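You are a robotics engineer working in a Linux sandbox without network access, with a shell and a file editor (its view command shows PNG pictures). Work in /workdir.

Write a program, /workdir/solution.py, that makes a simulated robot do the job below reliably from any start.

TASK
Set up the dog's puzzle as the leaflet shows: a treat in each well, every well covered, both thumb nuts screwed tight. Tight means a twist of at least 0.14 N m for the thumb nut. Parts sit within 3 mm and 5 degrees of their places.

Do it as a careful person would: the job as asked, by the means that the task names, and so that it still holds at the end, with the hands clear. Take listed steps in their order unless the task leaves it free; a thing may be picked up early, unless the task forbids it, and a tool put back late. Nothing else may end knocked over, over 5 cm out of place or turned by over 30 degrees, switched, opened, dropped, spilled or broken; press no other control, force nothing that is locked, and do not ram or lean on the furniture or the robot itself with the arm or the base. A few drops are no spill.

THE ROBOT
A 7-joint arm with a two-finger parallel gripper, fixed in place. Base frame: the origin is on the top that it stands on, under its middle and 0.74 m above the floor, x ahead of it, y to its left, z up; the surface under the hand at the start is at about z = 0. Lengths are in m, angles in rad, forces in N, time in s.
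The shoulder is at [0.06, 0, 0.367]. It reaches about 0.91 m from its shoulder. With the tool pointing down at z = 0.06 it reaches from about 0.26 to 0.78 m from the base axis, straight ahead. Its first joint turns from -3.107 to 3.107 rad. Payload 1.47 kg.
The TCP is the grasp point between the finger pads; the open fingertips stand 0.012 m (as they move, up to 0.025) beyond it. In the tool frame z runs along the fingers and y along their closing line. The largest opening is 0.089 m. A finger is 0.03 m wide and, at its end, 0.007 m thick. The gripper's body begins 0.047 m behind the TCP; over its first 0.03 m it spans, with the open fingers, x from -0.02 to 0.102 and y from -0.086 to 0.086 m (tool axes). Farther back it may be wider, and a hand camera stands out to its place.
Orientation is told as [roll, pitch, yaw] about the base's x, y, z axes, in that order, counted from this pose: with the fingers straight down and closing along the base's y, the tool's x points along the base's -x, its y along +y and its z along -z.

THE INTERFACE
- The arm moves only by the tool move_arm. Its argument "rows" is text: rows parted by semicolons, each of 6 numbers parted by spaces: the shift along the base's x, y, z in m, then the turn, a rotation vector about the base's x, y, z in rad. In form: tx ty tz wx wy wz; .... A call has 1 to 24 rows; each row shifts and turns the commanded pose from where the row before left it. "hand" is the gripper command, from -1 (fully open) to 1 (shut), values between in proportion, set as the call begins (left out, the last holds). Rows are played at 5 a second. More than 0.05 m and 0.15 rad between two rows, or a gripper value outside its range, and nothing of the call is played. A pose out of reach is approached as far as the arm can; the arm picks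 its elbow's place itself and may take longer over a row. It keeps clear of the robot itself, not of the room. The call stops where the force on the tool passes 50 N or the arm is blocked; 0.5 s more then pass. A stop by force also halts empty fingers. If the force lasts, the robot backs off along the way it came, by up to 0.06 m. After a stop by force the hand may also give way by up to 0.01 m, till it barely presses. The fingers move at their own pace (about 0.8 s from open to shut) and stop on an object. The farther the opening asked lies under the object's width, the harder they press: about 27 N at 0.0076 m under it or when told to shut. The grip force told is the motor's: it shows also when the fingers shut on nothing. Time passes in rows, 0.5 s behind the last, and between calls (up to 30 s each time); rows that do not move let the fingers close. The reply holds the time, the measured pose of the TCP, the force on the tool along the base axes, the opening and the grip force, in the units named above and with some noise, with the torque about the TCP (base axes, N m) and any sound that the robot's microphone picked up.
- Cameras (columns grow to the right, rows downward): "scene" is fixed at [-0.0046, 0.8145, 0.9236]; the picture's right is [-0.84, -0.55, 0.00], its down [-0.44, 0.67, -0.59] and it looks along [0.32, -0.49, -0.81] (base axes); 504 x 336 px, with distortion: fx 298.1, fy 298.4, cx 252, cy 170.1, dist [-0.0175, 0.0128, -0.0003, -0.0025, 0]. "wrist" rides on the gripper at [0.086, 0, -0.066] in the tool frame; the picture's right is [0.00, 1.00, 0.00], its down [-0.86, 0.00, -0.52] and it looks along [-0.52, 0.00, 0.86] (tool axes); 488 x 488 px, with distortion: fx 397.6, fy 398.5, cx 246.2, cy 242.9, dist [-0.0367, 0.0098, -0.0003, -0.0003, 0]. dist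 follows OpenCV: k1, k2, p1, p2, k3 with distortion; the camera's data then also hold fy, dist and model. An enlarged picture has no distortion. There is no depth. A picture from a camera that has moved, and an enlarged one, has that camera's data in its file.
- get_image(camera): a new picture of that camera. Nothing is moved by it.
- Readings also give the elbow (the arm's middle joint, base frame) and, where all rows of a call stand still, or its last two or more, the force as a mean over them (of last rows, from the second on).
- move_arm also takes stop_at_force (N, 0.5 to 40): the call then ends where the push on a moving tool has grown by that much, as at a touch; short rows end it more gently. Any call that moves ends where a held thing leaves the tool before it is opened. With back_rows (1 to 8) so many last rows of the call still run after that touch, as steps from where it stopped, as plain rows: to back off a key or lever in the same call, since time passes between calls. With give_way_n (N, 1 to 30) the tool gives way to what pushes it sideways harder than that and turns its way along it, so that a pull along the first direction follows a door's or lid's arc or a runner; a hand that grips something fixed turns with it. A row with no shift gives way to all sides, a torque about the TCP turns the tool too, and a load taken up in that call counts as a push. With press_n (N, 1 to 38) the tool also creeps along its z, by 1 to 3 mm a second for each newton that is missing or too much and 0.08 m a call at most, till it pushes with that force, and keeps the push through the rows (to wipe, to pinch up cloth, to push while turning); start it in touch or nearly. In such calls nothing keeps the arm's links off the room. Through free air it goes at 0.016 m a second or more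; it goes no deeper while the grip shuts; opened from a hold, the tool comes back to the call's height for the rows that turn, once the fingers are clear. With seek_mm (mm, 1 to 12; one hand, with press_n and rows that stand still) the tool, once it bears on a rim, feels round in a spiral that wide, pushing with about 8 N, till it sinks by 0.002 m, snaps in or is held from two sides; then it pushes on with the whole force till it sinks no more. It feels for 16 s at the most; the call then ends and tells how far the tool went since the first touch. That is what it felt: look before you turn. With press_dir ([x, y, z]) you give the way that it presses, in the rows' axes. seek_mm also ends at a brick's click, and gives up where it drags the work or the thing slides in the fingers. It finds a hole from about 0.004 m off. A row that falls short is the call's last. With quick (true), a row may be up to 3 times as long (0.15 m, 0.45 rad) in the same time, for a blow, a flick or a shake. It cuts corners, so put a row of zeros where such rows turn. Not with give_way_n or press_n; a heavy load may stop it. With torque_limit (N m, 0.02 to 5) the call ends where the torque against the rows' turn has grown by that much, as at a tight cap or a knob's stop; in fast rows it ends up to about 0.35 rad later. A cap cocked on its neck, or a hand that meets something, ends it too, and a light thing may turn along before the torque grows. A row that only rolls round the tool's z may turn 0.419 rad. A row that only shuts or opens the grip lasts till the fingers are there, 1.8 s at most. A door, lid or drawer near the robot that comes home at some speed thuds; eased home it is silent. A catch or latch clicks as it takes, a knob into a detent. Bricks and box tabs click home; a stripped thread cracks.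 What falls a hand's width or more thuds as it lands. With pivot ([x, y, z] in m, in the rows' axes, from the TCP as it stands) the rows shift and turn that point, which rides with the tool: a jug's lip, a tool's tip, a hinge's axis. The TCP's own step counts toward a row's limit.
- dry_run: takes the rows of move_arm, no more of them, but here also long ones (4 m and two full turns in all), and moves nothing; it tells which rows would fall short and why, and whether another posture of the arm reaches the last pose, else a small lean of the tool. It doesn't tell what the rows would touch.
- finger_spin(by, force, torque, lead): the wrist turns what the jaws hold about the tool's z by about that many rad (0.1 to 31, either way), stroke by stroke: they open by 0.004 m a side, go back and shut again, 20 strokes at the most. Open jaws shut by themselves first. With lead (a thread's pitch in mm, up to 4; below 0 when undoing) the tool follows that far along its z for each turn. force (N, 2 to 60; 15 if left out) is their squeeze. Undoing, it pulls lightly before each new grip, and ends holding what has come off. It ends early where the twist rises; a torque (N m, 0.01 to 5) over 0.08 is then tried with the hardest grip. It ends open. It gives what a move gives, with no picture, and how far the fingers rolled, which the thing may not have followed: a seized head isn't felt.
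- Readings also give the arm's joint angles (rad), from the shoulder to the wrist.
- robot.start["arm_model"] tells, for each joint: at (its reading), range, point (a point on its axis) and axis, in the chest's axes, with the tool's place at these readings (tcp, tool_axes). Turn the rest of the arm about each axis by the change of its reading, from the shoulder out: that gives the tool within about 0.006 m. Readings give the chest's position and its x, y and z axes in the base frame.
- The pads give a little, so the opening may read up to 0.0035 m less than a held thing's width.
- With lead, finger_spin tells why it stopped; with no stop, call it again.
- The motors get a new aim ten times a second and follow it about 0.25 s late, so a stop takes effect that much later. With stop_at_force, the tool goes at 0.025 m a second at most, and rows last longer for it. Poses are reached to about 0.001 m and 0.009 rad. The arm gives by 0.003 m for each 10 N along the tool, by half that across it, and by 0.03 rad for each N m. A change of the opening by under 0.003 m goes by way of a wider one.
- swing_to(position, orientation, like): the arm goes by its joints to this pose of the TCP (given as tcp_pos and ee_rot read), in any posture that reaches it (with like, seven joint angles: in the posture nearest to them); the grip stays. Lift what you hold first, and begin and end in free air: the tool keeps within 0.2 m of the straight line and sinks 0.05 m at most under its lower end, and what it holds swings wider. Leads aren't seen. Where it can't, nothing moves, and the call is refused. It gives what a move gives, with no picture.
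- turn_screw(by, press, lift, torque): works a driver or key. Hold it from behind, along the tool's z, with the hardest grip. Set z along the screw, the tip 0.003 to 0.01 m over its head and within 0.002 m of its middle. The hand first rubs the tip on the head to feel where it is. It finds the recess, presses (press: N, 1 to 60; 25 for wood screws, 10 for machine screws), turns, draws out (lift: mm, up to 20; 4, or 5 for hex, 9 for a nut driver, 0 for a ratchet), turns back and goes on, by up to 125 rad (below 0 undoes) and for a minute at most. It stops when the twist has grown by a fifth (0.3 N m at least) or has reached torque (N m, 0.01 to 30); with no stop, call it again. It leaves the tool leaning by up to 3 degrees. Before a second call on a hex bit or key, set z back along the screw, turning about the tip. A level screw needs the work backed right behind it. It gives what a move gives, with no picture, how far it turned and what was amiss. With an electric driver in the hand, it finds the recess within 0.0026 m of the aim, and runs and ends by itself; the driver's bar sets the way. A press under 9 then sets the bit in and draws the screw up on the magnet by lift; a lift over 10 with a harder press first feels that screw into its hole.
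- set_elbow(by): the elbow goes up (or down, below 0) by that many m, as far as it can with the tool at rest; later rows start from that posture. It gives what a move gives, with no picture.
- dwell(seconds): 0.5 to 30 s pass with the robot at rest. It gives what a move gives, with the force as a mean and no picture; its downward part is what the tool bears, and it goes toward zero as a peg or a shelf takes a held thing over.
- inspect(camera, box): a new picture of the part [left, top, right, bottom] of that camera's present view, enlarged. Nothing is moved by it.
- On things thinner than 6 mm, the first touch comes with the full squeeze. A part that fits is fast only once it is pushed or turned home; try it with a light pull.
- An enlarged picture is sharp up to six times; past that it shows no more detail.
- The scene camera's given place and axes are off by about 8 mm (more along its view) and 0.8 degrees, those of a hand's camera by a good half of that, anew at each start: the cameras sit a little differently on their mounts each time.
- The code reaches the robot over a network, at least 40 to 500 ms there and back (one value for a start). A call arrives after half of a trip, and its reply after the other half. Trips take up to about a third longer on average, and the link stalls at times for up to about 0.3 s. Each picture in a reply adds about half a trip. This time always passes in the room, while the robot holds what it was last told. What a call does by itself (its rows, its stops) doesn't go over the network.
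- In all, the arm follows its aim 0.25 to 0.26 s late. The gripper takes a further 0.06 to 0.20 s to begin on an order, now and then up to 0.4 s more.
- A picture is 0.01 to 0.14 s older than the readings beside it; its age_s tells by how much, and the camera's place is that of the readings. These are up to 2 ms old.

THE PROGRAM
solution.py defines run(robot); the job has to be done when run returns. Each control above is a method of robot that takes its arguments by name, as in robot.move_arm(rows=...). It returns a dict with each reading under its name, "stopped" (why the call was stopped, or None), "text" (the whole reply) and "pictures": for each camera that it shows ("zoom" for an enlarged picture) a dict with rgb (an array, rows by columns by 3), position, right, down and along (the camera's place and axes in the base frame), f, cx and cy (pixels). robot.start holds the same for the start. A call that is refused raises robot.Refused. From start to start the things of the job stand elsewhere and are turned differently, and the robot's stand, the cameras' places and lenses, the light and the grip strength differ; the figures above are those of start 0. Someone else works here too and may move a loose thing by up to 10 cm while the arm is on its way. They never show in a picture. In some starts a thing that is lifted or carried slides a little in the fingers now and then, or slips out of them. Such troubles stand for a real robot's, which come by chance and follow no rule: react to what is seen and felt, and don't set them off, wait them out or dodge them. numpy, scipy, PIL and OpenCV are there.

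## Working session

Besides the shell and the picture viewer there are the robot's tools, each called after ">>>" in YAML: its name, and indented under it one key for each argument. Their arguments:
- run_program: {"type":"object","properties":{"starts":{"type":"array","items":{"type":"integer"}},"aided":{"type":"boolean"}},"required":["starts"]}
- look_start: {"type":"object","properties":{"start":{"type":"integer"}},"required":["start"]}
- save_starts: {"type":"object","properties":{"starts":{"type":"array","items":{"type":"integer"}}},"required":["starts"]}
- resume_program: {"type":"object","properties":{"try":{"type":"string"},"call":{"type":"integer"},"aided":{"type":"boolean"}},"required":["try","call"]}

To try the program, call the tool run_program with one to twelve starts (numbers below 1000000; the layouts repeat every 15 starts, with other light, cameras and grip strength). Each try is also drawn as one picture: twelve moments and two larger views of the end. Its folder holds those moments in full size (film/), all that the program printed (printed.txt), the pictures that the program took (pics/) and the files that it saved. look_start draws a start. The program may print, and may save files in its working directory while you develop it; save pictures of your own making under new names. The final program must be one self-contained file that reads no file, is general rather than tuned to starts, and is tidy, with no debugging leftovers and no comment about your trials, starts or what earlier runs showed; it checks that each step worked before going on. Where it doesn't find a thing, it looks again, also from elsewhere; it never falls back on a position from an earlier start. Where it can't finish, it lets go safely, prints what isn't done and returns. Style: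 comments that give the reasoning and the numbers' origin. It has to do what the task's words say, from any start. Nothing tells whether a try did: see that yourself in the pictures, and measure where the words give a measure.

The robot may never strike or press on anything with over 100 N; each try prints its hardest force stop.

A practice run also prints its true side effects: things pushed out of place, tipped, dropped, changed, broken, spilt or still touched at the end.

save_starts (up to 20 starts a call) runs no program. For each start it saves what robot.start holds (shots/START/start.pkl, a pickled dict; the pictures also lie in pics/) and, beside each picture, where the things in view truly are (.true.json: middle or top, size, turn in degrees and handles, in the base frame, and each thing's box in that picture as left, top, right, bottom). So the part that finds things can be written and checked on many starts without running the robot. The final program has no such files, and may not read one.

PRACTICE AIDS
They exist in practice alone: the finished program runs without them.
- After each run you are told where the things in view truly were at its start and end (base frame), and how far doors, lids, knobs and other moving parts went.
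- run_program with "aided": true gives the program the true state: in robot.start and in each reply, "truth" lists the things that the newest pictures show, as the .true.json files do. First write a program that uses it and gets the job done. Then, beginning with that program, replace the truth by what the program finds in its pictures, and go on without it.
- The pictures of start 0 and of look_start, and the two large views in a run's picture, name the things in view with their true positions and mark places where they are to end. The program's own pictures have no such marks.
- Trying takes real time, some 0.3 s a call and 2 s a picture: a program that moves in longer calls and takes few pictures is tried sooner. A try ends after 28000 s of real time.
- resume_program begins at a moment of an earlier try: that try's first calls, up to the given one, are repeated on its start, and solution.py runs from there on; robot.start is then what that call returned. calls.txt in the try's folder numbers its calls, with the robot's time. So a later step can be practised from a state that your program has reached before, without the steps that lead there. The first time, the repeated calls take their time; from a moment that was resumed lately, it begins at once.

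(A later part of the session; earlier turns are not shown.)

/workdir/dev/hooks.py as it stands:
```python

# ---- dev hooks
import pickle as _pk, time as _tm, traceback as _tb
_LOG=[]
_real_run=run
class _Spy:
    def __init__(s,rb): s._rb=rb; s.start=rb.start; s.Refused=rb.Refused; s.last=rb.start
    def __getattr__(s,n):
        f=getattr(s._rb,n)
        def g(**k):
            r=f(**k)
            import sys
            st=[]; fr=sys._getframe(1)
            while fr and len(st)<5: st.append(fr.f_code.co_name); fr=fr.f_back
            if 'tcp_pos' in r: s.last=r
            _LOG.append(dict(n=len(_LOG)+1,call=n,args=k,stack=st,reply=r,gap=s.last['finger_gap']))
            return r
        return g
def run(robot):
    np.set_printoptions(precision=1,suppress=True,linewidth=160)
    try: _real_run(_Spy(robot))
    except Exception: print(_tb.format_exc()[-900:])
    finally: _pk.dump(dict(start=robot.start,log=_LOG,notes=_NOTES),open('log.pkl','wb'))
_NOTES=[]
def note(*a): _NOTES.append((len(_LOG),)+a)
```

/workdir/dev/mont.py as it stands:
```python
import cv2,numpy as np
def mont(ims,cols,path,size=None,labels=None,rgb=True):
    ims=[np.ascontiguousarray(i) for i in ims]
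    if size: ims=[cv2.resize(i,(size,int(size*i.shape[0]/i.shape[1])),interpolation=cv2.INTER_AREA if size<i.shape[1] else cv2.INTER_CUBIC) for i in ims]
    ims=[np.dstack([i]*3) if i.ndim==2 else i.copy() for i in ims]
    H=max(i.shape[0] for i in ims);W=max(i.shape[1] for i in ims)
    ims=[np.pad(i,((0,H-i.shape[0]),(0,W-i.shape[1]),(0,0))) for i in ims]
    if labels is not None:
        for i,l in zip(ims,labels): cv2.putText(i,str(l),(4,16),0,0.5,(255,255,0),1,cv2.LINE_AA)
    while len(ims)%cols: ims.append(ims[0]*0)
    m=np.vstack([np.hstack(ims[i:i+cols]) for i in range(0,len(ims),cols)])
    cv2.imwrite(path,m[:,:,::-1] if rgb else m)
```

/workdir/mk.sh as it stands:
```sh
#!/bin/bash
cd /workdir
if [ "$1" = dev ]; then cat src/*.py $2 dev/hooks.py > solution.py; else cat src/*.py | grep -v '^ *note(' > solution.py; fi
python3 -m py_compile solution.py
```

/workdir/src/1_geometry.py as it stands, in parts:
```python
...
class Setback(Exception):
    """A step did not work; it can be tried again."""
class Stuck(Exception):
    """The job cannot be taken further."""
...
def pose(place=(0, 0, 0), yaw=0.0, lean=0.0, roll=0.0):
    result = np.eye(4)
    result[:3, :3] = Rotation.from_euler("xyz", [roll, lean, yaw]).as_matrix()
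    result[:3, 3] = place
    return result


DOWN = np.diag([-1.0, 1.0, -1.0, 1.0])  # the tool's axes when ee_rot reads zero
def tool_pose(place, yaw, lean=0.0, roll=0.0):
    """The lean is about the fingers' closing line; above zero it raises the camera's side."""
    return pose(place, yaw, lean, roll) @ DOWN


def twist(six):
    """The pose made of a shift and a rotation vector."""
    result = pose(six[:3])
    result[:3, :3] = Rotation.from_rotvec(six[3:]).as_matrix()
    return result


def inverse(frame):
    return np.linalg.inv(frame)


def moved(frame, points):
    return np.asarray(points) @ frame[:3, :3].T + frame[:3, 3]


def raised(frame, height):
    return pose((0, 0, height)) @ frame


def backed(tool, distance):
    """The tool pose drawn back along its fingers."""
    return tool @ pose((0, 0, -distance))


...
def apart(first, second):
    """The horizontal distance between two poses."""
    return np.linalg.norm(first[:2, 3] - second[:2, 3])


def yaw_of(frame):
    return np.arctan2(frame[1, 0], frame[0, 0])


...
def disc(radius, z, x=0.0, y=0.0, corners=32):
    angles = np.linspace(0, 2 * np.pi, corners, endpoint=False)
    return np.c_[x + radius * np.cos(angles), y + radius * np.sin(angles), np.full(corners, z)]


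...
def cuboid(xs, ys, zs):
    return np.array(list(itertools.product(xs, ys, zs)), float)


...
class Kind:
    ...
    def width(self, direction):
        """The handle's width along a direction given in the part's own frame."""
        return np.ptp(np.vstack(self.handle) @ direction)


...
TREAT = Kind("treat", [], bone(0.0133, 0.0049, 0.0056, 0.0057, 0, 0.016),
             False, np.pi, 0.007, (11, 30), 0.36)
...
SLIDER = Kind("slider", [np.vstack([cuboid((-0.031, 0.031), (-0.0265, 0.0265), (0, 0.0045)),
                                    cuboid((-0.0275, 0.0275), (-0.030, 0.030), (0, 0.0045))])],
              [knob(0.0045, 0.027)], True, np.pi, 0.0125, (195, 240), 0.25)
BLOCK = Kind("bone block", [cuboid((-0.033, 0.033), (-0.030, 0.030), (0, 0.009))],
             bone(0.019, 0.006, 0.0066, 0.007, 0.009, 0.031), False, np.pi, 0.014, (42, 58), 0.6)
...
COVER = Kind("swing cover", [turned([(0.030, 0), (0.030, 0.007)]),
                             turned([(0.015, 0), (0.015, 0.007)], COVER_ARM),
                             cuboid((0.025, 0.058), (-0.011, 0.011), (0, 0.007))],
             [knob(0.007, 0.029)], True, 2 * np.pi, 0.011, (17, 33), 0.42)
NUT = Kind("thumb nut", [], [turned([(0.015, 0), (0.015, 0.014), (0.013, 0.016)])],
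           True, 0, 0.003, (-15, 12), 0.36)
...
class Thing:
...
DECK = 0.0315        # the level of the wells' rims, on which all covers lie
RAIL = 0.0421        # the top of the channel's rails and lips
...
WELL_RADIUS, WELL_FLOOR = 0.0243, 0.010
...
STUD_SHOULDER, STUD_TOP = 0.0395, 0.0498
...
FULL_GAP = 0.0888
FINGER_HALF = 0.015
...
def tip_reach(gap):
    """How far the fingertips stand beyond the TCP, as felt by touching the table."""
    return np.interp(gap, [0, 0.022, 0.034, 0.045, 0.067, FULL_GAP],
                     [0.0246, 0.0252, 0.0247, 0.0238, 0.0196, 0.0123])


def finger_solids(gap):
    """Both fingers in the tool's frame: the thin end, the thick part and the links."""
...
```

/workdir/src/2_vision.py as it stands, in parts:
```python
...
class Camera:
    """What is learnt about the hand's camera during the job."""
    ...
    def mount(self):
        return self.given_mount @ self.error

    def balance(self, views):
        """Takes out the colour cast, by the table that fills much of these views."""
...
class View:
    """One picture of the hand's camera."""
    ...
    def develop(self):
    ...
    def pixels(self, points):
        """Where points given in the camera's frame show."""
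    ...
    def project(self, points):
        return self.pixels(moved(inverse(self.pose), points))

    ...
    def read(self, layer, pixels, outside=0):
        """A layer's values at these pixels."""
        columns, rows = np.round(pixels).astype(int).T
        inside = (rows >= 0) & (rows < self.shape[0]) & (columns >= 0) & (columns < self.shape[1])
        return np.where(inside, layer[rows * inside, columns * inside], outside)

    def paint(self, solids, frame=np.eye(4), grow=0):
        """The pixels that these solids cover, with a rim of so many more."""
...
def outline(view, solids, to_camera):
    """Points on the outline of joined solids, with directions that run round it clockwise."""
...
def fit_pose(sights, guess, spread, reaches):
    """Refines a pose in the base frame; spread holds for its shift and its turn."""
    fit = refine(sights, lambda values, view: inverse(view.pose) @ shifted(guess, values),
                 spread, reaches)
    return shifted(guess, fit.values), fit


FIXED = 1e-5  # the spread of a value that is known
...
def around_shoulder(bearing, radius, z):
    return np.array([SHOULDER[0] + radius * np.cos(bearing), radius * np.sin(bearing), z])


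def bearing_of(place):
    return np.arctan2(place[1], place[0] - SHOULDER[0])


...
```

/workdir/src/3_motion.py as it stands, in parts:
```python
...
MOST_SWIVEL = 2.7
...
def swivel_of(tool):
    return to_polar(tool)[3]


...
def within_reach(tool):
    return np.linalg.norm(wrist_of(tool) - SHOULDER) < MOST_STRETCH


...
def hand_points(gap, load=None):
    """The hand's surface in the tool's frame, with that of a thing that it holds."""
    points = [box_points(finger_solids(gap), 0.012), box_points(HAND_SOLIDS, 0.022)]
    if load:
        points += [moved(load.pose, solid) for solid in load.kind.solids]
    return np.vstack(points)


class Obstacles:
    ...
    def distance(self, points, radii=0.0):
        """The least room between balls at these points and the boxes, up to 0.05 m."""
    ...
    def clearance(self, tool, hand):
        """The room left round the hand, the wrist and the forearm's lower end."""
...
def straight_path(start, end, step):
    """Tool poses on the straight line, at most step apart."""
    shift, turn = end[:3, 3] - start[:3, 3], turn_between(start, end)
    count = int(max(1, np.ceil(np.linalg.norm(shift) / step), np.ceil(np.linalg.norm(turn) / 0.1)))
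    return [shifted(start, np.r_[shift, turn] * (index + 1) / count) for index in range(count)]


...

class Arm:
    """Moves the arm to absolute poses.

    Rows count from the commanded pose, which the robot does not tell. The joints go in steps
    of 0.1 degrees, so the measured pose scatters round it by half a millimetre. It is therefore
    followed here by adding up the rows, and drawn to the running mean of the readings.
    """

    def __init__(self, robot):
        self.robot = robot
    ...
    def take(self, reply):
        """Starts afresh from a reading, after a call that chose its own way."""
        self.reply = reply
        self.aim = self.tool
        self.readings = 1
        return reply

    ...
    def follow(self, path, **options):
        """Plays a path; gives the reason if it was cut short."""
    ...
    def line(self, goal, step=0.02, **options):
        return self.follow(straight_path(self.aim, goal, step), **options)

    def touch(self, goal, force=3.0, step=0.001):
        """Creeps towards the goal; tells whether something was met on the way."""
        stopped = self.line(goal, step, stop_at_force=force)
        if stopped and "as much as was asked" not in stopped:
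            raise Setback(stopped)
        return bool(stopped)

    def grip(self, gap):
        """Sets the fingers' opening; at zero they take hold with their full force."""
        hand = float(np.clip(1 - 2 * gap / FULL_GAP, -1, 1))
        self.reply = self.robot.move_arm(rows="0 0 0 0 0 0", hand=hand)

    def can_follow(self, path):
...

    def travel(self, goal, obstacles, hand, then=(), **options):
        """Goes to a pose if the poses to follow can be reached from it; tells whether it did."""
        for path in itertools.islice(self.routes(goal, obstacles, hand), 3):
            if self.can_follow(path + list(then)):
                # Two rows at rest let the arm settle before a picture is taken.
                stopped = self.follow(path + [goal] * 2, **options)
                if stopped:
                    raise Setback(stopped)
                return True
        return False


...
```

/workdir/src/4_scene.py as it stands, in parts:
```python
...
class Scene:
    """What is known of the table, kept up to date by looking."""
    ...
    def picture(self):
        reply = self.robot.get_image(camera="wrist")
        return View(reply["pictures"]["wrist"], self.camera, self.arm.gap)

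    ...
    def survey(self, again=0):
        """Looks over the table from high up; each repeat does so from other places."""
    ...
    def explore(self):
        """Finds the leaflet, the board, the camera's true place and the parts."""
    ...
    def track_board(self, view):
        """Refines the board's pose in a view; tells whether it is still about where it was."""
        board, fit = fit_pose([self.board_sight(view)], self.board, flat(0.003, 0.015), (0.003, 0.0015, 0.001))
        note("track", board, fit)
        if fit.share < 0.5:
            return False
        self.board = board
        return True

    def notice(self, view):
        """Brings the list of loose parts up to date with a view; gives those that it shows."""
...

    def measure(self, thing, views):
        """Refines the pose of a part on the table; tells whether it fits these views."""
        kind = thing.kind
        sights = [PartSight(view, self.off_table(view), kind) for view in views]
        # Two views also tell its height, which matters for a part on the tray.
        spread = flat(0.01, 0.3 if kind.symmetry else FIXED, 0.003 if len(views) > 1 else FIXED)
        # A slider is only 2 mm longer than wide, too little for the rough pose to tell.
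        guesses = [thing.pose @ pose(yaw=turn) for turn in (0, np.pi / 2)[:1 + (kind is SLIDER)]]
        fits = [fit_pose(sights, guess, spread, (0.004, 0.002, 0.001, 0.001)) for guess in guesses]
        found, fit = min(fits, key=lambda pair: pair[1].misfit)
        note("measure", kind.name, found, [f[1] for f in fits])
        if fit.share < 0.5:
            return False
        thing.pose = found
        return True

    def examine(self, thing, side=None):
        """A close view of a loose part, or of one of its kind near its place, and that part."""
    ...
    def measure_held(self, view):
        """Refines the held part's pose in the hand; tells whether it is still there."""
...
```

```bash
cd /workdir && python3 - <<'EOF'
p='dev/hooks.py'; s=open(p).read()
s=s.replace("def note(*a): _NOTES.append((len(_LOG),)+a)","""def _plain(a):
    if isinstance(a,(list,tuple)): return [_plain(x) for x in a]
    if isinstance(a,Fit): return dict(share=round(float(a.share),2),misfit=round(float(a.misfit),2),values=a.values.copy())
    if isinstance(a,np.ndarray): return a.copy()
    if isinstance(a,(Thing,Slot,Kind,Exception)): return str(getattr(a,'name',None) or getattr(getattr(a,'kind',None),'name',None) or a)
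    return a
def note(*a):
    _NOTES.append([len(_LOG)]+_plain(a))
    if a[0] in ('setback',): print(len(_LOG),*_plain(a))""")
open(p,'w').write(s)
EOF
cat > src/5_job.py <<'EOF'


# -------------------------------------------------------------------------------------- job
def grip_pose(kind, yaw, tip, lean=0.0):
    """The tool's pose in a part's frame, with the fingers' lowest corners at the height tip."""
    tool = tool_pose((0, 0, 0), yaw, lean)
    reach = tip_reach(kind.width(tool[:3, 1]))
    corner = moved(tool, (-np.sign(lean) * FINGER_HALF, 0, reach))
    # Leaning pads cover more of the handle when it lies nearer to their lowest corner.
    anchor = moved(tool, (-1.2 * FINGER_HALF * np.clip(lean, -0.5, 0.5), 0, reach))
    tool[:3, 3] = -anchor[0], -anchor[1], tip - corner[2]
    return tool


def handle_width(kind, grip):
    return kind.width(grip[:3, 1])


def stand_off(tool):
    """Where the hand waits before a grip, with the fingertips well over the handle."""
    return raised(backed(tool, 0.03), 0.015)


def usable(tool):
    return within_reach(tool) and abs(swivel_of(tool)) < MOST_SWIVEL


def variants(kind, target):
    """The poses in which a part is equally right at its place."""
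    step = kind.symmetry or np.pi / 6
    return [target @ pose(yaw=turn) for turn in np.arange(0, 2 * np.pi - 0.01, step)]


FINGER_ROOM = 0.016  # the fingers open by this much more than the handle is wide


class Job:
    def __init__(self, robot):
        self.robot = robot
        self.arm = Arm(robot)
        self.scene = Scene(robot, self.arm)

    # Choosing grips

    def room(self, tool, hand, obstacles):
        """The room round the hand at a grip and on its way there; below zero if unusable."""
        if not (usable(tool) and usable(stand_off(tool))):
            return -1.0
        return min(obstacles.clearance(tool, hand), obstacles.clearance(stand_off(tool), hand))

    def placings(self, kind, grip, slot):
        """The costs and poses, in the board's frame, of the ways to fit a part held by this grip."""
        scene = self.scene
        obstacles = scene.obstacles()
        hand = hand_points(handle_width(kind, grip) + FINGER_ROOM)
        choices = []
        for target in variants(kind, slot.pose):
            tools = [scene.board @ place @ grip for place in (entry(slot, target), target)]
            room = min(self.room(tool, hand, obstacles) for tool in tools)
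            if room > 0:
                choices.append((swivel_of(tools[0]) ** 2 + 100 * max(0, 0.01 - room), target))
        return sorted(choices, key=lambda choice: choice[0])

    def grips(self, thing, slot, view):
        """The grips for a part, best first, each with whether it can be fitted in that grip.

        A part too far off or too near the stand for an upright grip is taken at a lean, to be
        set down at a better place.
        """
        kind, obstacles = thing.kind, self.scene.obstacles(thing)
        quarter = np.arange(4) * np.pi / 2
        around = np.arange(24) * np.pi / 12

        def ranked(choices):
            ranks = []
            for cost, grip in choices:
                tool, gap = thing.pose @ grip, handle_width(kind, grip) + FINGER_ROOM
                room = self.room(tool, hand_points(gap), obstacles)
                if room > 0:
                    cost += 0.3 * swivel_of(tool) ** 2 + 200 * max(0, 0.01 - room)
                    ranks.append((cost + 4 * cluttered(view, thing, tool, gap), grip))
            return sorted(ranks, key=lambda rank: rank[0])

        yaws = around if kind.round else quarter[::2]
        if kind is COVER:
            yaws = np.pi + np.linspace(-1.2, 1.2, 9)  # so that the camera sees its eye in the hand
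        ranks = []
        for cost, grip in ranked([(0, grip_pose(kind, yaw, kind.tip)) for yaw in yaws]):
            ranks += [(cost + 0.3 * more, grip) for more, _ in self.placings(kind, grip, slot)[:1]]
        for _, grip in sorted(ranks, key=lambda rank: rank[0])[:3]:
            yield grip, True
        for lean in (0, 0.15, 0.3, 0.45, 0.6, 0.75, 0.9):
            choices = [(0, grip_pose(kind, yaw, kind.handle_foot + 0.003, side * lean))
                       for yaw in (around if kind.round else quarter) for side in {np.sign(lean), -np.sign(lean)}]
            for _, grip in ranked(choices)[:3]:
                yield grip, False

    # Taking and setting down

    def pick(self, thing, slot, view):
        """Takes a part up; tells whether the grip is one to fit it in."""
        arm, scene, kind = self.arm, self.scene, thing.kind
        obstacles = scene.obstacles()
        for grip, final in self.grips(thing, slot, view):
            tool, gap = thing.pose @ grip, handle_width(kind, grip) + FINGER_ROOM
            if arm.travel(stand_off(tool), obstacles, scene.hand(max(gap, arm.gap)), [tool],
                          hand=hand_command(gap)):
                break
        else:
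            raise Setback(f"the {kind.name} cannot be reached")
        note("grip", kind.name, grip, final)
        if not scene.measure(thing, [view, scene.picture()], last=True):
            raise Setback(f"the {kind.name} has been moved")
        tool = thing.pose @ grip
        arm.line(stand_off(tool))
        if arm.touch(tool, step=0.003):
            # The tray's rim may stop a finger a little early, which leaves grip enough.
            short = np.linalg.norm(arm.aim[:3, 3] - tool[:3, 3])
            arm.line(backed(arm.aim, 0.002))
            if short > 0.004:
                arm.line(stand_off(tool))
                raise Setback(f"the fingers met something over the {kind.name}")
        arm.grip(0)
        note("closed", arm.gap, handle_width(kind, grip), arm.reply["grasp_force"], arm.reply["wrist_force"])
        # The pads give by up to 3.5 mm.
        if not -0.006 < arm.gap - handle_width(kind, grip) < 0.003:
            self.let_go(gap)
            raise Setback(f"the fingers missed the {kind.name}")
        scene.loose.remove(thing)
        scene.held = Thing(kind, inverse(arm.tool) @ thing.pose)
        scene.held.pose[1, 3] = 0.0  # the closing fingers centre it
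        self.carry(arm.line(stand_off(tool), 0.012))
        return final

    def carry(self, stopped):
        if stopped:
            raise Setback(stopped)

    def let_go(self, gap=None):
        """Opens the fingers and draws the hand back."""
        arm = self.arm
        arm.grip(min(FULL_GAP, arm.gap + FINGER_ROOM) if gap is None else gap)
        self.scene.held = None
        arm.line(stand_off(arm.aim), 0.012)

    def free_places(self):
        """Bare places on the table that the upright hand reaches with ease, the roomiest first."""
        scene = self.scene
        places = np.array([around_shoulder(bearing, radius, 0) for radius in np.arange(0.3, 0.63, 0.02)
                           for bearing in np.arange(-1.8, 1.8, 0.02 / radius)])
        obstacles = scene.obstacles()
        choices = []
        for place in places:
            for radius in (0.10, 0.08, 0.06, 0.045):
                ring = np.vstack([disc(share * radius, 0, *place[:2], 12) for share in (0.3, 0.65, 1)])
                if (np.any([view.read(view.table, view.project(ring)) for view in scene.overview], axis=0).all()
                        and obstacles.distance(ring + (0, 0, 0.02)) > 0.01):
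                    choices.append((apart(pose(place), scene.board) - 6 * radius, radius, place))
                    break
        return [(radius, place) for _, radius, place in sorted(choices, key=lambda choice: choice[0])]

    def set_down(self):
        """Puts the held part on a bare place, from where it can be taken afresh."""
        arm, scene = self.arm, self.scene
        held, obstacles = scene.held, scene.obstacles()
        middle = (held.kind.corners.min(axis=0) + held.kind.corners.max(axis=0)) / 2 * (1, 1, 0)
        extent = np.linalg.norm((held.kind.corners - middle)[:, :2], axis=1).max()
        opened = hand_points(arm.gap + FINGER_ROOM)
        for radius, place in self.free_places():
            if radius < extent + 0.015:
                continue
            targets = [pose(place, yaw) @ pose(-middle) for yaw in np.arange(12) * np.pi / 6]
            if held.kind is COVER:  # with its eye away from the robot, as it will be taken
                targets = [target for target in targets if np.cos(yaw_of(target) - bearing_of(place)) > -0.3]
            target = min(targets, key=lambda target: abs(swivel_of(target @ inverse(held.pose))))
            tool = target @ inverse(held.pose)
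            if (self.room(tool, opened, obstacles) > 0.002
                    and arm.travel(raised(tool, 0.05), obstacles, scene.hand(), [tool])):
                break
        else:
            raise Setback("there is no bare place to set a part down")
        view = scene.picture()
        if not scene.measure_held(view):
            raise Setback(f"the {held.kind.name} is not in the hand as it was taken")
        tool = target @ inverse(held.pose)
        arm.line(raised(tool, 0.012))
        arm.touch(raised(tool, -0.004), step=0.0015)
        thing = Thing(held.kind, target)
        scene.loose.append(thing)
        self.let_go()
        return thing

    def fetch(self, slot):
        """Ends with a part for this slot in the hand, in a grip to fit it in."""
        scene = self.scene
        for again in range(1, 4):
            things = [thing for thing in scene.loose if thing.kind is slot.kind]
            if things:
                break
            scene.survey(again)
            for view in scene.overview:
                scene.notice(view)
        else:
            raise Stuck(f"no {slot.kind.name} was found")
        thing = min(things, key=lambda thing: apart(thing.pose, scene.board) - thing.match)
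        for _ in range(3):
            thing, view = scene.examine(thing)
            if self.pick(thing, slot, view):
                return
            thing = self.set_down()
        raise Setback(f"no grip was found to fit the {slot.kind.name} in")

    # Fitting

    def aim_at(self, place):
        """Looks at the board and the held part; gives the tool pose that puts it at that place."""
        scene = self.scene
        view = scene.picture()
        if not scene.measure_held(view):
            raise Setback(f"the {scene.held.kind.name} is not in the hand as it was taken")
        if not scene.track_board(view):
            raise Setback("the board is not where it was")
        return scene.board @ place @ inverse(scene.held.pose)

    def bring(self, slot, height):
        """Brings the held part to that height over its way in; gives its place and the tool's pose there."""
        arm, scene = self.arm, self.scene
        grip = inverse(scene.held.pose)
        for _, target in self.placings(slot.kind, grip, slot):
            tool = scene.board @ entry(slot, target) @ grip
            if arm.travel(raised(tool, height + 0.03), scene.obstacles(), scene.hand(),
                          [tool, scene.board @ target @ grip]):
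                break
        else:
            raise Setback(f"the place of the {slot.name} cannot be reached")
        for _ in range(2):
            tool = self.aim_at(entry(slot, target))
            self.carry(arm.follow(straight_path(arm.aim, raised(tool, height), 0.012) + [raised(tool, height)]))
        return target, tool

    def lower(self, tool, force=3.0):
        """Lowers the held part till it bears; gives how far it then is over where it should."""
        self.arm.touch(raised(tool, -0.003), force)
        note("lowered", self.arm.tool[:3, 3] - tool[:3, 3], self.arm.reply["wrist_force"], self.arm.reply["stopped"])
        return self.arm.tool[2, 3] - tool[2, 3]

    def fit_treat(self, slot):
        # The fingers do not fit into a well, so they stop just over its rim.
        drop = DECK + 0.0015 - TREAT.tip - WELL_FLOOR
        _, tool = self.bring(slot, drop + 0.018)
        if self.arm.touch(raised(tool, drop), step=0.002) and self.arm.aim[2, 3] > tool[2, 3] + drop + 0.003:
            self.arm.line(raised(tool, drop + 0.018))
            raise Setback("the treat met the rim of its well")
        self.let_go(self.arm.gap + 0.008)

    def lay_in(self, slot):
        """Lays a slider or the block into the middle of the channel."""
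        height = RAIL - DECK + 0.003
        for _ in range(3):
            target, tool = self.bring(slot, height)
            if self.lower(tool) < 0.002:
                return target
            self.arm.line(raised(tool, height))
        raise Setback(f"the {slot.name} does not go into the channel")

    def fit_slider(self, slot):
        arm, scene = self.arm, self.scene
        target = self.lay_in(slot)
        way = moved(scene.board, target[:3, 3]) - moved(scene.board, entry(slot, target)[:3, 3])
        goal = pose(way) @ arm.aim
        arm.touch(goal, 10.0, 0.004)
        note("slid", arm.tool[:3, 3] - goal[:3, 3], arm.reply["wrist_force"], arm.reply["stopped"])
        self.let_go()

    def fit_block(self, slot):
        self.lay_in(slot)
        self.let_go()

    def fit_cover(self, slot):
        height = STUD_TOP - DECK + 0.003
        for _ in range(3):
            _, tool = self.bring(slot, height)
            if self.lower(tool) < 0.002:
                self.let_go()
                return
            self.arm.line(raised(tool, height))
        raise Setback(f"the eye of the {slot.name} does not go over its stud")

    def fit_nut(self, slot):
        arm = self.arm
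        _, tool = self.bring(slot, STUD_TOP - STUD_SHOULDER + 0.003)
        self.lower(tool)
        for _ in range(4):
            reply = arm.take(self.robot.finger_spin(by=31, force=15, torque=0.2, lead=1.25))
            print(reply["text"][:400], arm.tool[2, 3] - tool[2, 3])
            if reply["stopped"]:
                break
        self.let_go(0.046)

    def fill(self, slot):
        self.fetch(slot)
        {TREAT: self.fit_treat, SLIDER: self.fit_slider, BLOCK: self.fit_block,
         COVER: self.fit_cover, NUT: self.fit_nut}[slot.kind](slot)
        self.scene.picture()
        slot.filled = True

    def do(self):
        self.scene.explore()
        for slot in self.scene.slots:
            self.fill(slot)


def entry(slot, target):
    """Where a part is let down: a slider only fits in where the channel has no lips."""
    return pose((-target[0, 3], 0, 0)) @ target if slot.kind is SLIDER else target


def cluttered(view, thing, tool, gap):
    """The share of the ground under the fingertips that is not bare table, such as the tray."""
    tips = moved(tool, cuboid(np.linspace(-0.017, 0.017, 5), (-gap / 2 - 0.009, -gap / 2, gap / 2, gap / 2 + 0.009),
                              [tip_reach(gap)]))
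    bare = view.table | view.paint(thing.kind.solids, thing.pose, 3)
    return 1 - view.read(bare, view.project(tips * (1, 1, 0)), True).mean()


def run(robot):
    Job(robot).do()
EOF
python3 - <<'EOF'
p='/workdir/src/3_motion.py'; s=open(p).read()
s=s.replace('''        hand = float(np.clip(1 - 2 * gap / FULL_GAP, -1, 1))
        self.reply = self.robot.move_arm(rows="0 0 0 0 0 0", hand=hand)
''','''        self.reply = self.robot.move_arm(rows="0 0 0 0 0 0", hand=hand_command(gap))
''')
s=s.replace('''class Arm:
''','''def hand_command(gap):
    return float(np.clip(1 - 2 * gap / FULL_GAP, -1, 1))


class Arm:
''')
open(p,'w').write(s)
p='/workdir/src/4_scene.py'; s=open(p).read()
s=s.replace("def measure(self, thing, views):","def measure(self, thing, views, last=False):")
s=s.replace('''        if fit.share < 0.5:
            return False
        thing.pose = found
''','''        if fit.share < 0.5 or (last and fit_pose(sights[-1:], found, [FIXED] * 6, [0.001])[1].share < 0.4):
            return False
        thing.pose = found
''')
open(p,'w').write(s)
EOF
./mk.sh dev
```

```text
(no output)
```

>>> run_program:
  starts: [0]
  aided: true

```text
start 0: the program ran to its end; ended at 60 s after 35 calls; force stops 0; side effects: none; picture: runs/014_start0/film.png
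truly, at the start (base frame, m): puzzle board middle [0.3, 0.297, 0.025], turned -89.0 degrees; bone treat middle [0.223, 0.683, 0.008], turned 106.0 degrees; bone treat middle [0.155, 0.23, 0.008], turned 106.0 degrees; bone treat middle [0.222, 0.552, 0.012], turned 90.0 degrees; bone treat middle [0.157, 0.383, 0.008], turned -61.0 degrees; bone treat middle [0.144, 0.493, 0.008], turned 103.0 degrees; puzzle slider middle [0.449, -0.118, 0.014], turned 28.0 degrees; swing cover middle [0.179, -0.131, 0.015], turned 22.0 degrees; puzzle slider middle [0.212, 0.048, 0.014], turned 122.0 degrees; swing cover middle [0.411, 0.042, 0.015], turned 57.0 degrees; bone block middle [0.463, 0.222, 0.016], turned -95.0 degrees; thumb nut middle [0.418, 0.679, 0.008], turned -134.0 degrees; thumb nut middle [0.476, 0.461, 0.008], turned -92.0 degrees
truly, at the end (base frame, m): puzzle board middle [0.3, 0.297, 0.025], turned -89.0 degrees; bone treat middle [0.223, 0.683, 0.008], turned 106.0 degrees; bone treat middle [0.155, 0.23, 0.008], turned 106.0 degrees; bone treat middle [0.222, 0.552, 0.012], turned 90.0 degrees; bone treat middle [0.157, 0.383, 0.008], turned -61.0 degrees; bone treat middle [0.144, 0.493, 0.008], turned 103.0 degrees; swing cover middle [0.179, -0.131, 0.015], turned 22.0 degrees; puzzle slider middle [0.212, 0.048, 0.014], turned 122.0 degrees; swing cover middle [0.411, 0.042, 0.015], turned 57.0 degrees; thumb nut middle [0.418, 0.679, 0.008], turned -134.0 degrees; thumb nut middle [0.476, 0.461, 0.008], turned -92.0 degrees; treat tray middle [0.313, 0.533, 0.005], turned -90.0 degrees; dog puzzle leaflet middle [0.621, 0.376, 0.133], turned -90.0 degrees
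Traceback (most recent call last):
  File "solution.py", line 1543, in run
    try: _real_run(_Spy(robot))
         ~~~~~~~~~^^^^^^^^^^^^^
  File "solution.py", line 1522, in run
    Job(robot).do()
    ~~~~~~~~~~~~~^^
  File "solution.py", line 1505, in do
    self.fill(slot)
    ~~~~~~~~~^^^^^^
  File "solution.py", line 1496, in fill
    self.fetch(slot)
    ~~~~~~~~~~^^^^^^
  File "solution.py", line 1403, in fetch
    if self.pick(thing, slot, view):
       ~~~~~~~~~^^^^^^^^^^^^^^^^^^^
  File "solution.py", line 1301, in pick
    if arm.travel(stand_off(tool), obstacles, scene.hand(max(gap, arm.gap)), [tool],
       ~~~~~~~~~~^^^^^^^^^^^^^^^^^^^^^^^^^^^^^^^^^^^^^^^^^^^^^^^^^^^^^^^^^^^^^^^^^^^
TypeError: Arm.travel() got multiple values for argument 'hand'
```

```bash
cd /workdir && python3 - <<'EOF'
import re
p='/workdir/src/3_motion.py'; s=open(p).read()
s=s.replace("def travel(self, goal, obstacles, hand, then=(), **options):","def travel(self, goal, obstacles, hand, then=(), gap=None):")
s=s.replace('''                stopped = self.follow(path + [goal] * 2, **options)
''','''                options = {} if gap is None else {"hand": hand_command(gap)}
                stopped = self.follow(path + [goal] * 2, **options)
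''')
open(p,'w').write(s)
p='/workdir/src/5_job.py'; s=open(p).read()
s=s.replace('''            if arm.travel(stand_off(tool), obstacles, scene.hand(max(gap, arm.gap)), [tool],
                          hand=hand_command(gap)):''','''            if arm.travel(stand_off(tool), obstacles, scene.hand(gap), [tool], gap):''')
open(p,'w').write(s)
EOF
./mk.sh dev
```

```text
(no output)
```

>>> run_program:
  starts: [0]
  aided: true

```text
start 0: the program ran to its end; ended at 143 s after 83 calls; force stops 0; side effects: none; picture: runs/015_start0/film.png
truly, at the start (base frame, m): puzzle board middle [0.3, 0.297, 0.025], turned -89.0 degrees; bone treat middle [0.223, 0.683, 0.008], turned 106.0 degrees; bone treat middle [0.155, 0.23, 0.008], turned 106.0 degrees; bone treat middle [0.222, 0.552, 0.012], turned 90.0 degrees; bone treat middle [0.157, 0.383, 0.008], turned -61.0 degrees; bone treat middle [0.144, 0.493, 0.008], turned 103.0 degrees; puzzle slider middle [0.449, -0.118, 0.014], turned 28.0 degrees; swing cover middle [0.179, -0.131, 0.015], turned 22.0 degrees; puzzle slider middle [0.212, 0.048, 0.014], turned 122.0 degrees; swing cover middle [0.411, 0.042, 0.015], turned 57.0 degrees; bone block middle [0.463, 0.222, 0.016], turned -95.0 degrees; thumb nut middle [0.418, 0.679, 0.008], turned -134.0 degrees; thumb nut middle [0.476, 0.461, 0.008], turned -92.0 degrees
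truly, at the end (base frame, m): puzzle board middle [0.3, 0.297, 0.025], turned -89.0 degrees; bone treat middle [0.223, 0.683, 0.008], turned 106.0 degrees; bone treat middle [0.155, 0.23, 0.008], turned 106.0 degrees; bone treat middle [0.037, 0.322, 0.008], turned 90.0 degrees; bone treat middle [0.157, 0.383, 0.008], turned -61.0 degrees; bone treat middle [0.144, 0.493, 0.008], turned 103.0 degrees; puzzle slider middle [0.449, -0.118, 0.014], turned 28.0 degrees; swing cover middle [0.179, -0.131, 0.015], turned 22.0 degrees; puzzle slider middle [0.212, 0.048, 0.014], turned 122.0 degrees; swing cover middle [0.411, 0.042, 0.015], turned 57.0 degrees; bone block middle [0.463, 0.222, 0.016], turned -95.0 degrees; thumb nut middle [0.418, 0.679, 0.008], turned -134.0 degrees; thumb nut middle [0.476, 0.461, 0.008], turned -92.0 degrees; treat tray middle [0.305, 0.533, 0.005], turned -89.0 degrees
Traceback (most recent call last):
  File "solution.py", line 1543, in run
    try: _real_run(_Spy(robot))
         ~~~~~~~~~^^^^^^^^^^^^^
  File "solution.py", line 1522, in run
    Job(robot).do()
    ~~~~~~~~~~~~~^^
  File "solution.py", line 1505, in do
    self.fill(slot)
    ~~~~~~~~~^^^^^^
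  File "solution.py", line 1496, in fill
    self.fetch(slot)
    ~~~~~~~~~~^^^^^^
  File "solution.py", line 1406, in fetch
    raise Setback(f"no grip was found to fit the {slot.kind.name} in")
<run_path>.Setback: no grip was found to fit the treat in
```

```bash
cd /workdir && cat > dev/show.py <<'EOF'
"""show.py RUN [from to] [-p] : notes of a run; -p montage of pictures"""
import sys,pickle,glob
sys.path.insert(0,'dev')
from mont import mont
exec(open('src/1_geometry.py').read()); exec(open('src/2_vision.py').read())
np.set_printoptions(precision=1,suppress=True,linewidth=200)
args=[a for a in sys.argv[1:] if not a.startswith('-')]; opts=[a for a in sys.argv[1:] if a.startswith('-')]
run=glob.glob(f'runs/{args[0]}*')[0]
L=pickle.load(open(run+'/log.pkl','rb'))
a,b=(int(args[1]),int(args[2])) if len(args)>2 else (0,9999)
only=[o[3:].split(',') for o in opts if o.startswith('-k=')]
def fmt(x,held=False):
    if isinstance(x,np.ndarray) and x.shape==(4,4):
        r=np.degrees(Rotation.from_matrix((DOWN@x if held else x)[:3,:3]).as_euler('xyz'))
        return f'{1000*x[:3,3]}{r}'
    if isinstance(x,np.ndarray): return str(1000*x)
    if isinstance(x,dict): return f"s{x['share']}/m{x['misfit']}"+(f" d{1000*x['values']}" if '-v' in opts else '')
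    if isinstance(x,list): return '['+' '.join(fmt(y) for y in x)+']'
    if isinstance(x,float): return f'{x:.4g}'
    return str(x)[:70]
if '-q' not in opts:
  for n in L['notes']:
    if a<=n[0]<=b and (not only or n[1] in only[0]): print(n[0],*[fmt(x,n[1]=='held') for x in n[1:]])
if '-c' in opts:
    for e in L['log']:
        if a<=e['n']<=b:
            r=e['reply']; k={k:(v if k!='rows' else v.count(';')+1) for k,v in e['args'].items()}
            print(e['n'],e['call'],e['stack'][1:4],k,1000*np.array(r['tcp_pos']) if 'tcp_pos' in r else r['text'][:60],r.get('wrist_force',''),r.get('finger_gap',''),(r.get('stopped') or '')[:80])
if '-p' in opts:
    P=[(e['n'],list(e['reply']['pictures'].values())[0]['rgb']) for e in L['log'] if e['call'] in('get_image','inspect') and a<=e['n']<=b]
    cols=4 if len(P)>6 else min(3,len(P))
    mont([p[1] for p in P],cols,'my/show.png',size=380 if cols==4 else 488,labels=[p[0] for p in P])
EOF
python3 dev/show.py 015 -p
```

```text
17 leaflet [529.7 373.1   0. ][  0.    0.  -90.8] 1.133
20 board [304.3 299.3  -1.9][  0.4   0.1 -89.1] [s0.53/m1.04 s0.98/m0.26]
32 calibration s0.98/m0.29
35 measure treat [222.6 552.6   0. ][ 0.  -0.  89.8] [s0.96/m0.52]
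37 grip treat [-0.  -0.  28.2][180.   0.  -0.] False
38 measure treat [221.9 552.8   4.1][ 0.  -0.  90.3] [s0.85/m0.6]
41 closed 0.023 0.021 27.1 [-0.2 -0.5 -0.7]
45 held treat [-2.2  0.4 29.4][  0.3   0.1 173. ] s0.49/m1.22
52 measure treat [ 38.7 321.7  -0. ][ 0.   0.  96.7] [s1.0/m0.35]
54 grip treat [-0.  -0.  28.2][180.   0.  -0.] False
55 measure treat [ 38.7 321.2  -0.4][-0.   0.  96.8] [s1.0/m0.4]
58 closed 0.02 0.021 26.8 [-0.5 0.8 0.1]
62 held treat [-3.3  0.6 28.9][  -0.2    0.7 -179.9] s0.94/m0.49
69 measure treat [ 38.8 322.4  -0. ][ 0.   0.  90.2] [s1.0/m0.34]
71 grip treat [-0.  -0.  28.2][180.   0.  -0.] False
72 measure treat [ 38.7 322.   -0.8][-0.   0.  90.3] [s1.0/m0.38]
75 closed 0.0202 0.021 26.2 [0.5 0.2 0.8]
79 held treat [-3.   0.6 27.5][  0.1   0.3 179.9] s0.96/m0.47
```

View /workdir/my/show.png

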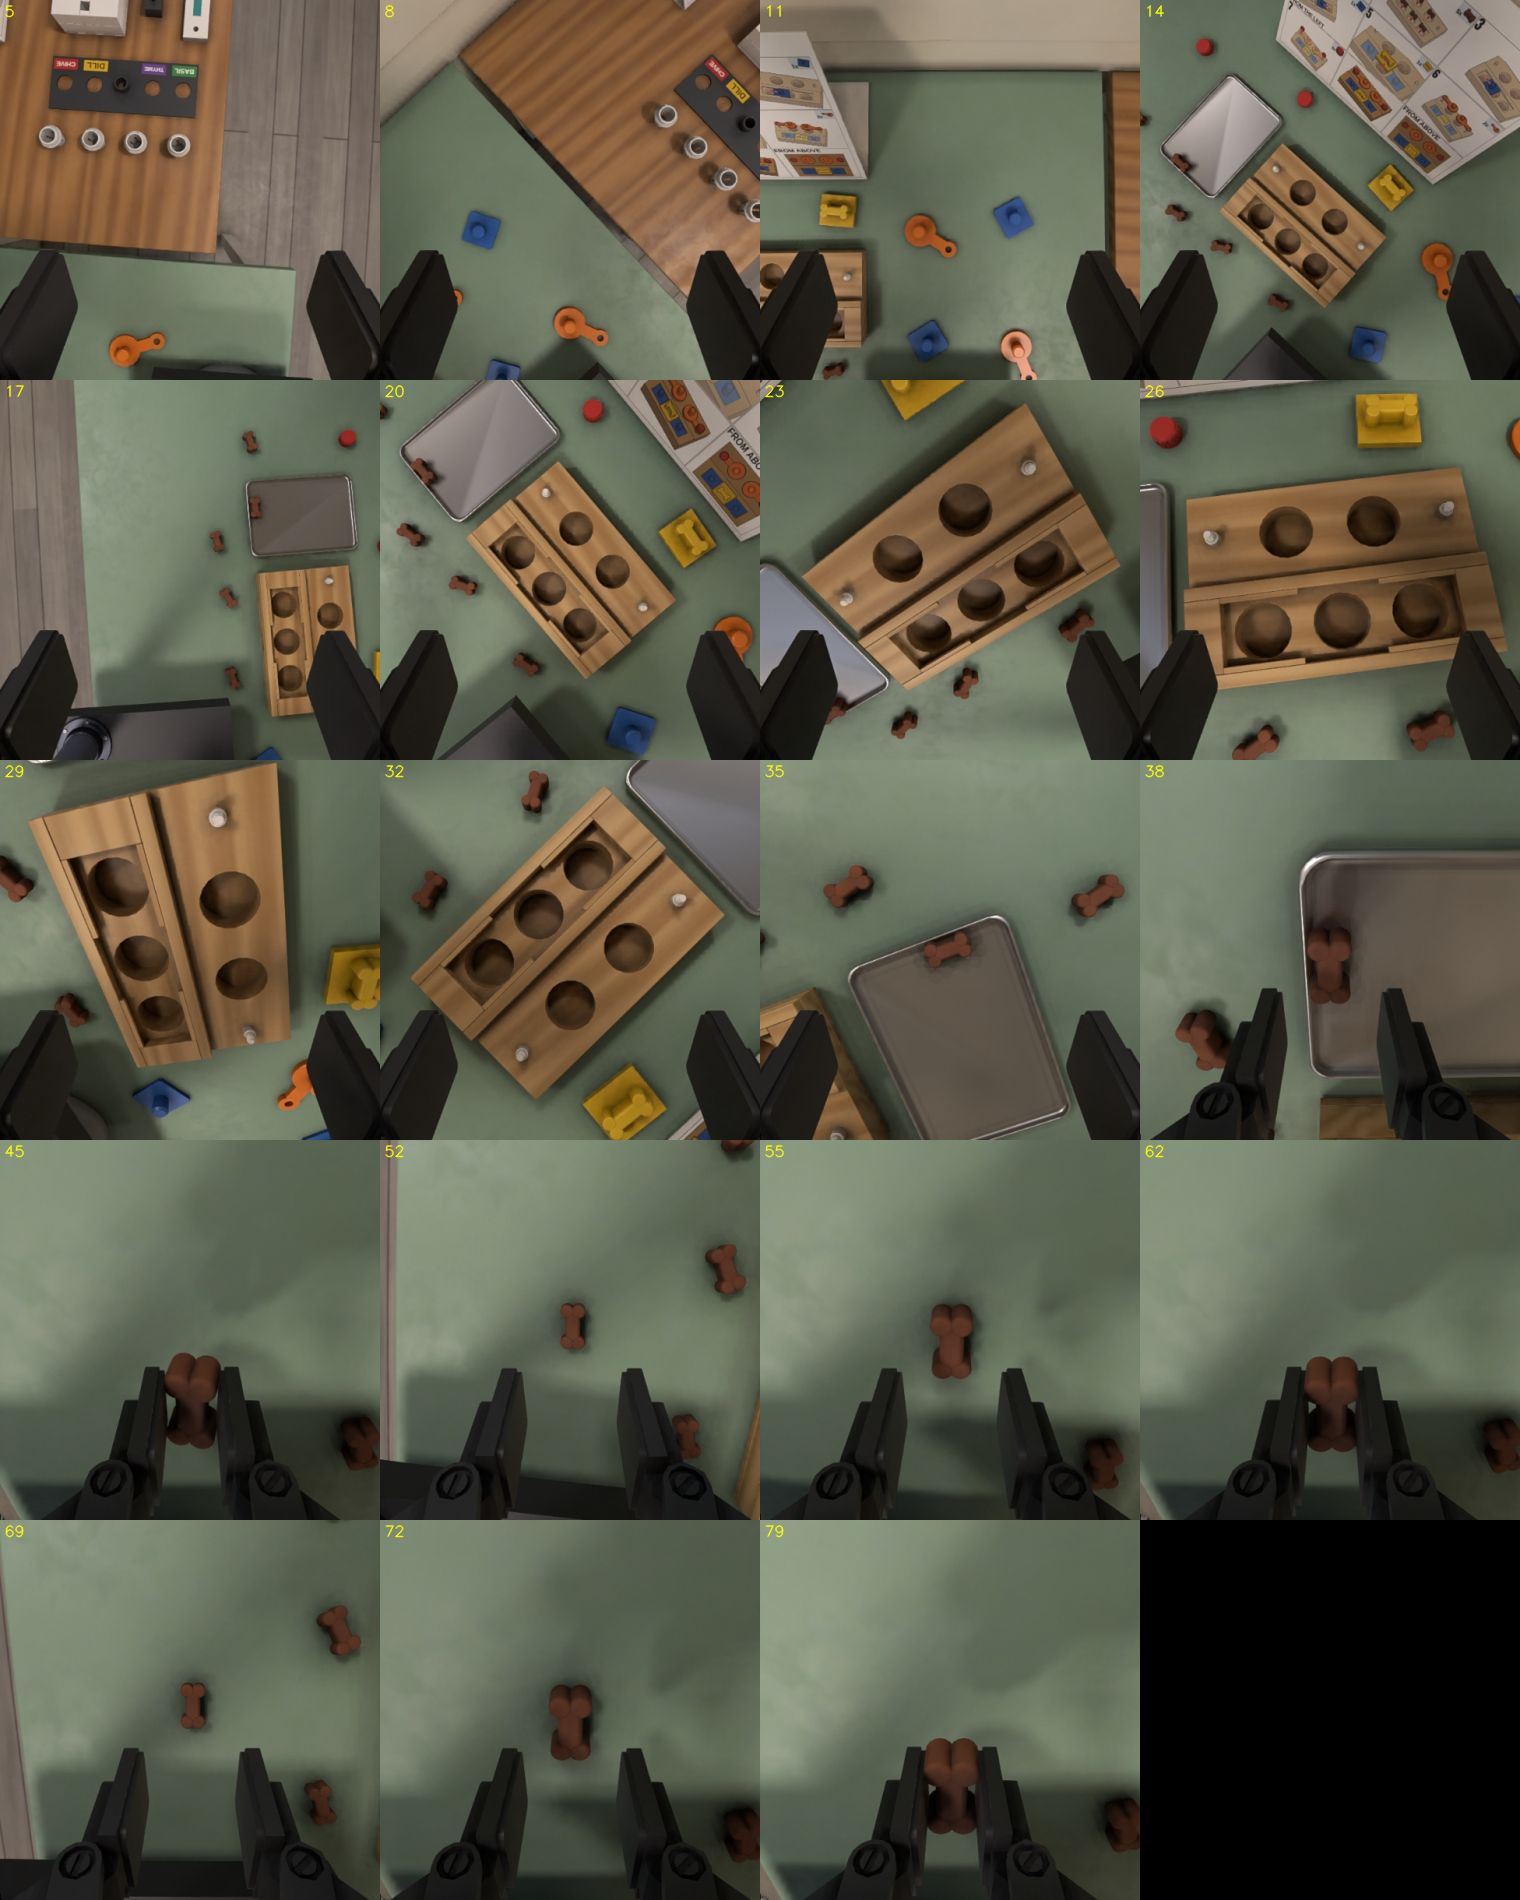

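```bash
cd /workdir && cat > dev/lib.py <<'EOF'
import sys,pickle,glob
sys.path.insert(0,'dev')
from mont import mont
def note(*a): pass
for f in sorted(glob.glob('src/*.py')): exec(open(f).read())
np.set_printoptions(precision=1,suppress=True,linewidth=200)
def load(name):
    L=pickle.load(open(glob.glob(f'runs/{name}*')[0]+'/log.pkl','rb'))
    cam=Camera(L['start']); V={}
    for e in L['log']:
        if e['call'] in('get_image','inspect'): V[e['n']]=View(list(e['reply']['pictures'].values())[0],cam,e['gap'])
    cam.balance(list(V.values())[:5])
    for v in V.values(): v.develop()
    for n in L['notes']:
        if n[1]=='calibration': cam.error=cam.error@twist(n[2]['values'][:6])
    return L,cam,V
def overlay(view,items,scale=3,box=None):
    im=cv2.resize(np.clip(view.rgb*view.camera.gains*1.3,0,255).astype(np.uint8),None,fx=scale,fy=scale,interpolation=cv2.INTER_CUBIC)
    for px,col in items:
        for p in px: cv2.circle(im,tuple(np.round((p+0.5)*scale-0.5).astype(int)),1,col,-1)
    if box: im=im[box[1]*scale:box[3]*scale,box[0]*scale:box[2]*scale]
    return im
def part_px(view,kind,frame):
    T=inverse(view.pose)@frame; p,_=outline(view,kind.solids,T); return view.pixels(moved(T,p))
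def finger_px(view):
    T=inverse(view.pose)@view.tool; p,_=outline(view,finger_solids(view.gap),T); return view.pixels(moved(T,p))
EOF
python3 - <<'EOF'
exec(open('/workdir/dev/lib.py').read())
L,cam,V=load('015'); N={(n[0],n[1]):n for n in L['notes']}
print(1000*cam.given_mount[:3,3],1000*cam.mount[:3,3])
v=V[62]; h=N[62,'held'][3]; h0=h.copy(); h0[0,3]=0
a=overlay(v,[(part_px(v,TREAT,v.tool@h),(255,255,0)),(part_px(v,TREAT,v.tool@h0),(0,255,255)),(finger_px(v),(255,0,255))],3,(130,230,360,488))
v=V[55]; b=overlay(v,[(part_px(v,TREAT,N[55,'measure'][3]),(255,255,0)),(finger_px(v),(255,0,255))],3,(130,180,360,438))
mont([a,b],2,'my/o.png')
for e in L['log'][53:66]:
    r=e['reply']
    if 'tcp_pos' in r: print(e['n'],e['stack'][1:3],1000*np.array(r['tcp_pos']),r['ee_rot'])
EOF
```

```text
[ 85.9   0.7 -66. ] [ 87.6   1.  -67.5]
54 ['travel', 'pick'] [ 38.  322.   73.4] [0.003, 0.002, -1.452]
56 ['line', 'pick'] [ 38.6 321.3  72.5] [0.003, 0.002, -1.452]
57 ['line', 'touch'] [ 38.6 321.8  27.9] [-0.003, -0.001, -1.454]
58 ['pick', 'fetch'] [ 38.7 321.7  27.8] [-0.003, -0.001, -1.454]
59 ['line', 'pick'] [ 38.9 321.3  72.3] [-0.003, -0.001, -1.454]
61 ['travel', 'set_down'] [ 39.  319.9  77.4] [-0.004, 0.0, -1.573]
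63 ['line', 'set_down'] [ 38.7 322.2  39.9] [-0.002, 0.012, -1.572]
64 ['line', 'touch'] [ 38.9 322.6  27.9] [-0.002, 0.012, -1.572]
65 ['let_go', 'set_down'] [ 38.1 322.   27.9] [-0.002, 0.012, -1.572]
66 ['line', 'let_go'] [ 38.  322.2  72.8] [-0.002, 0.012, -1.572]
```

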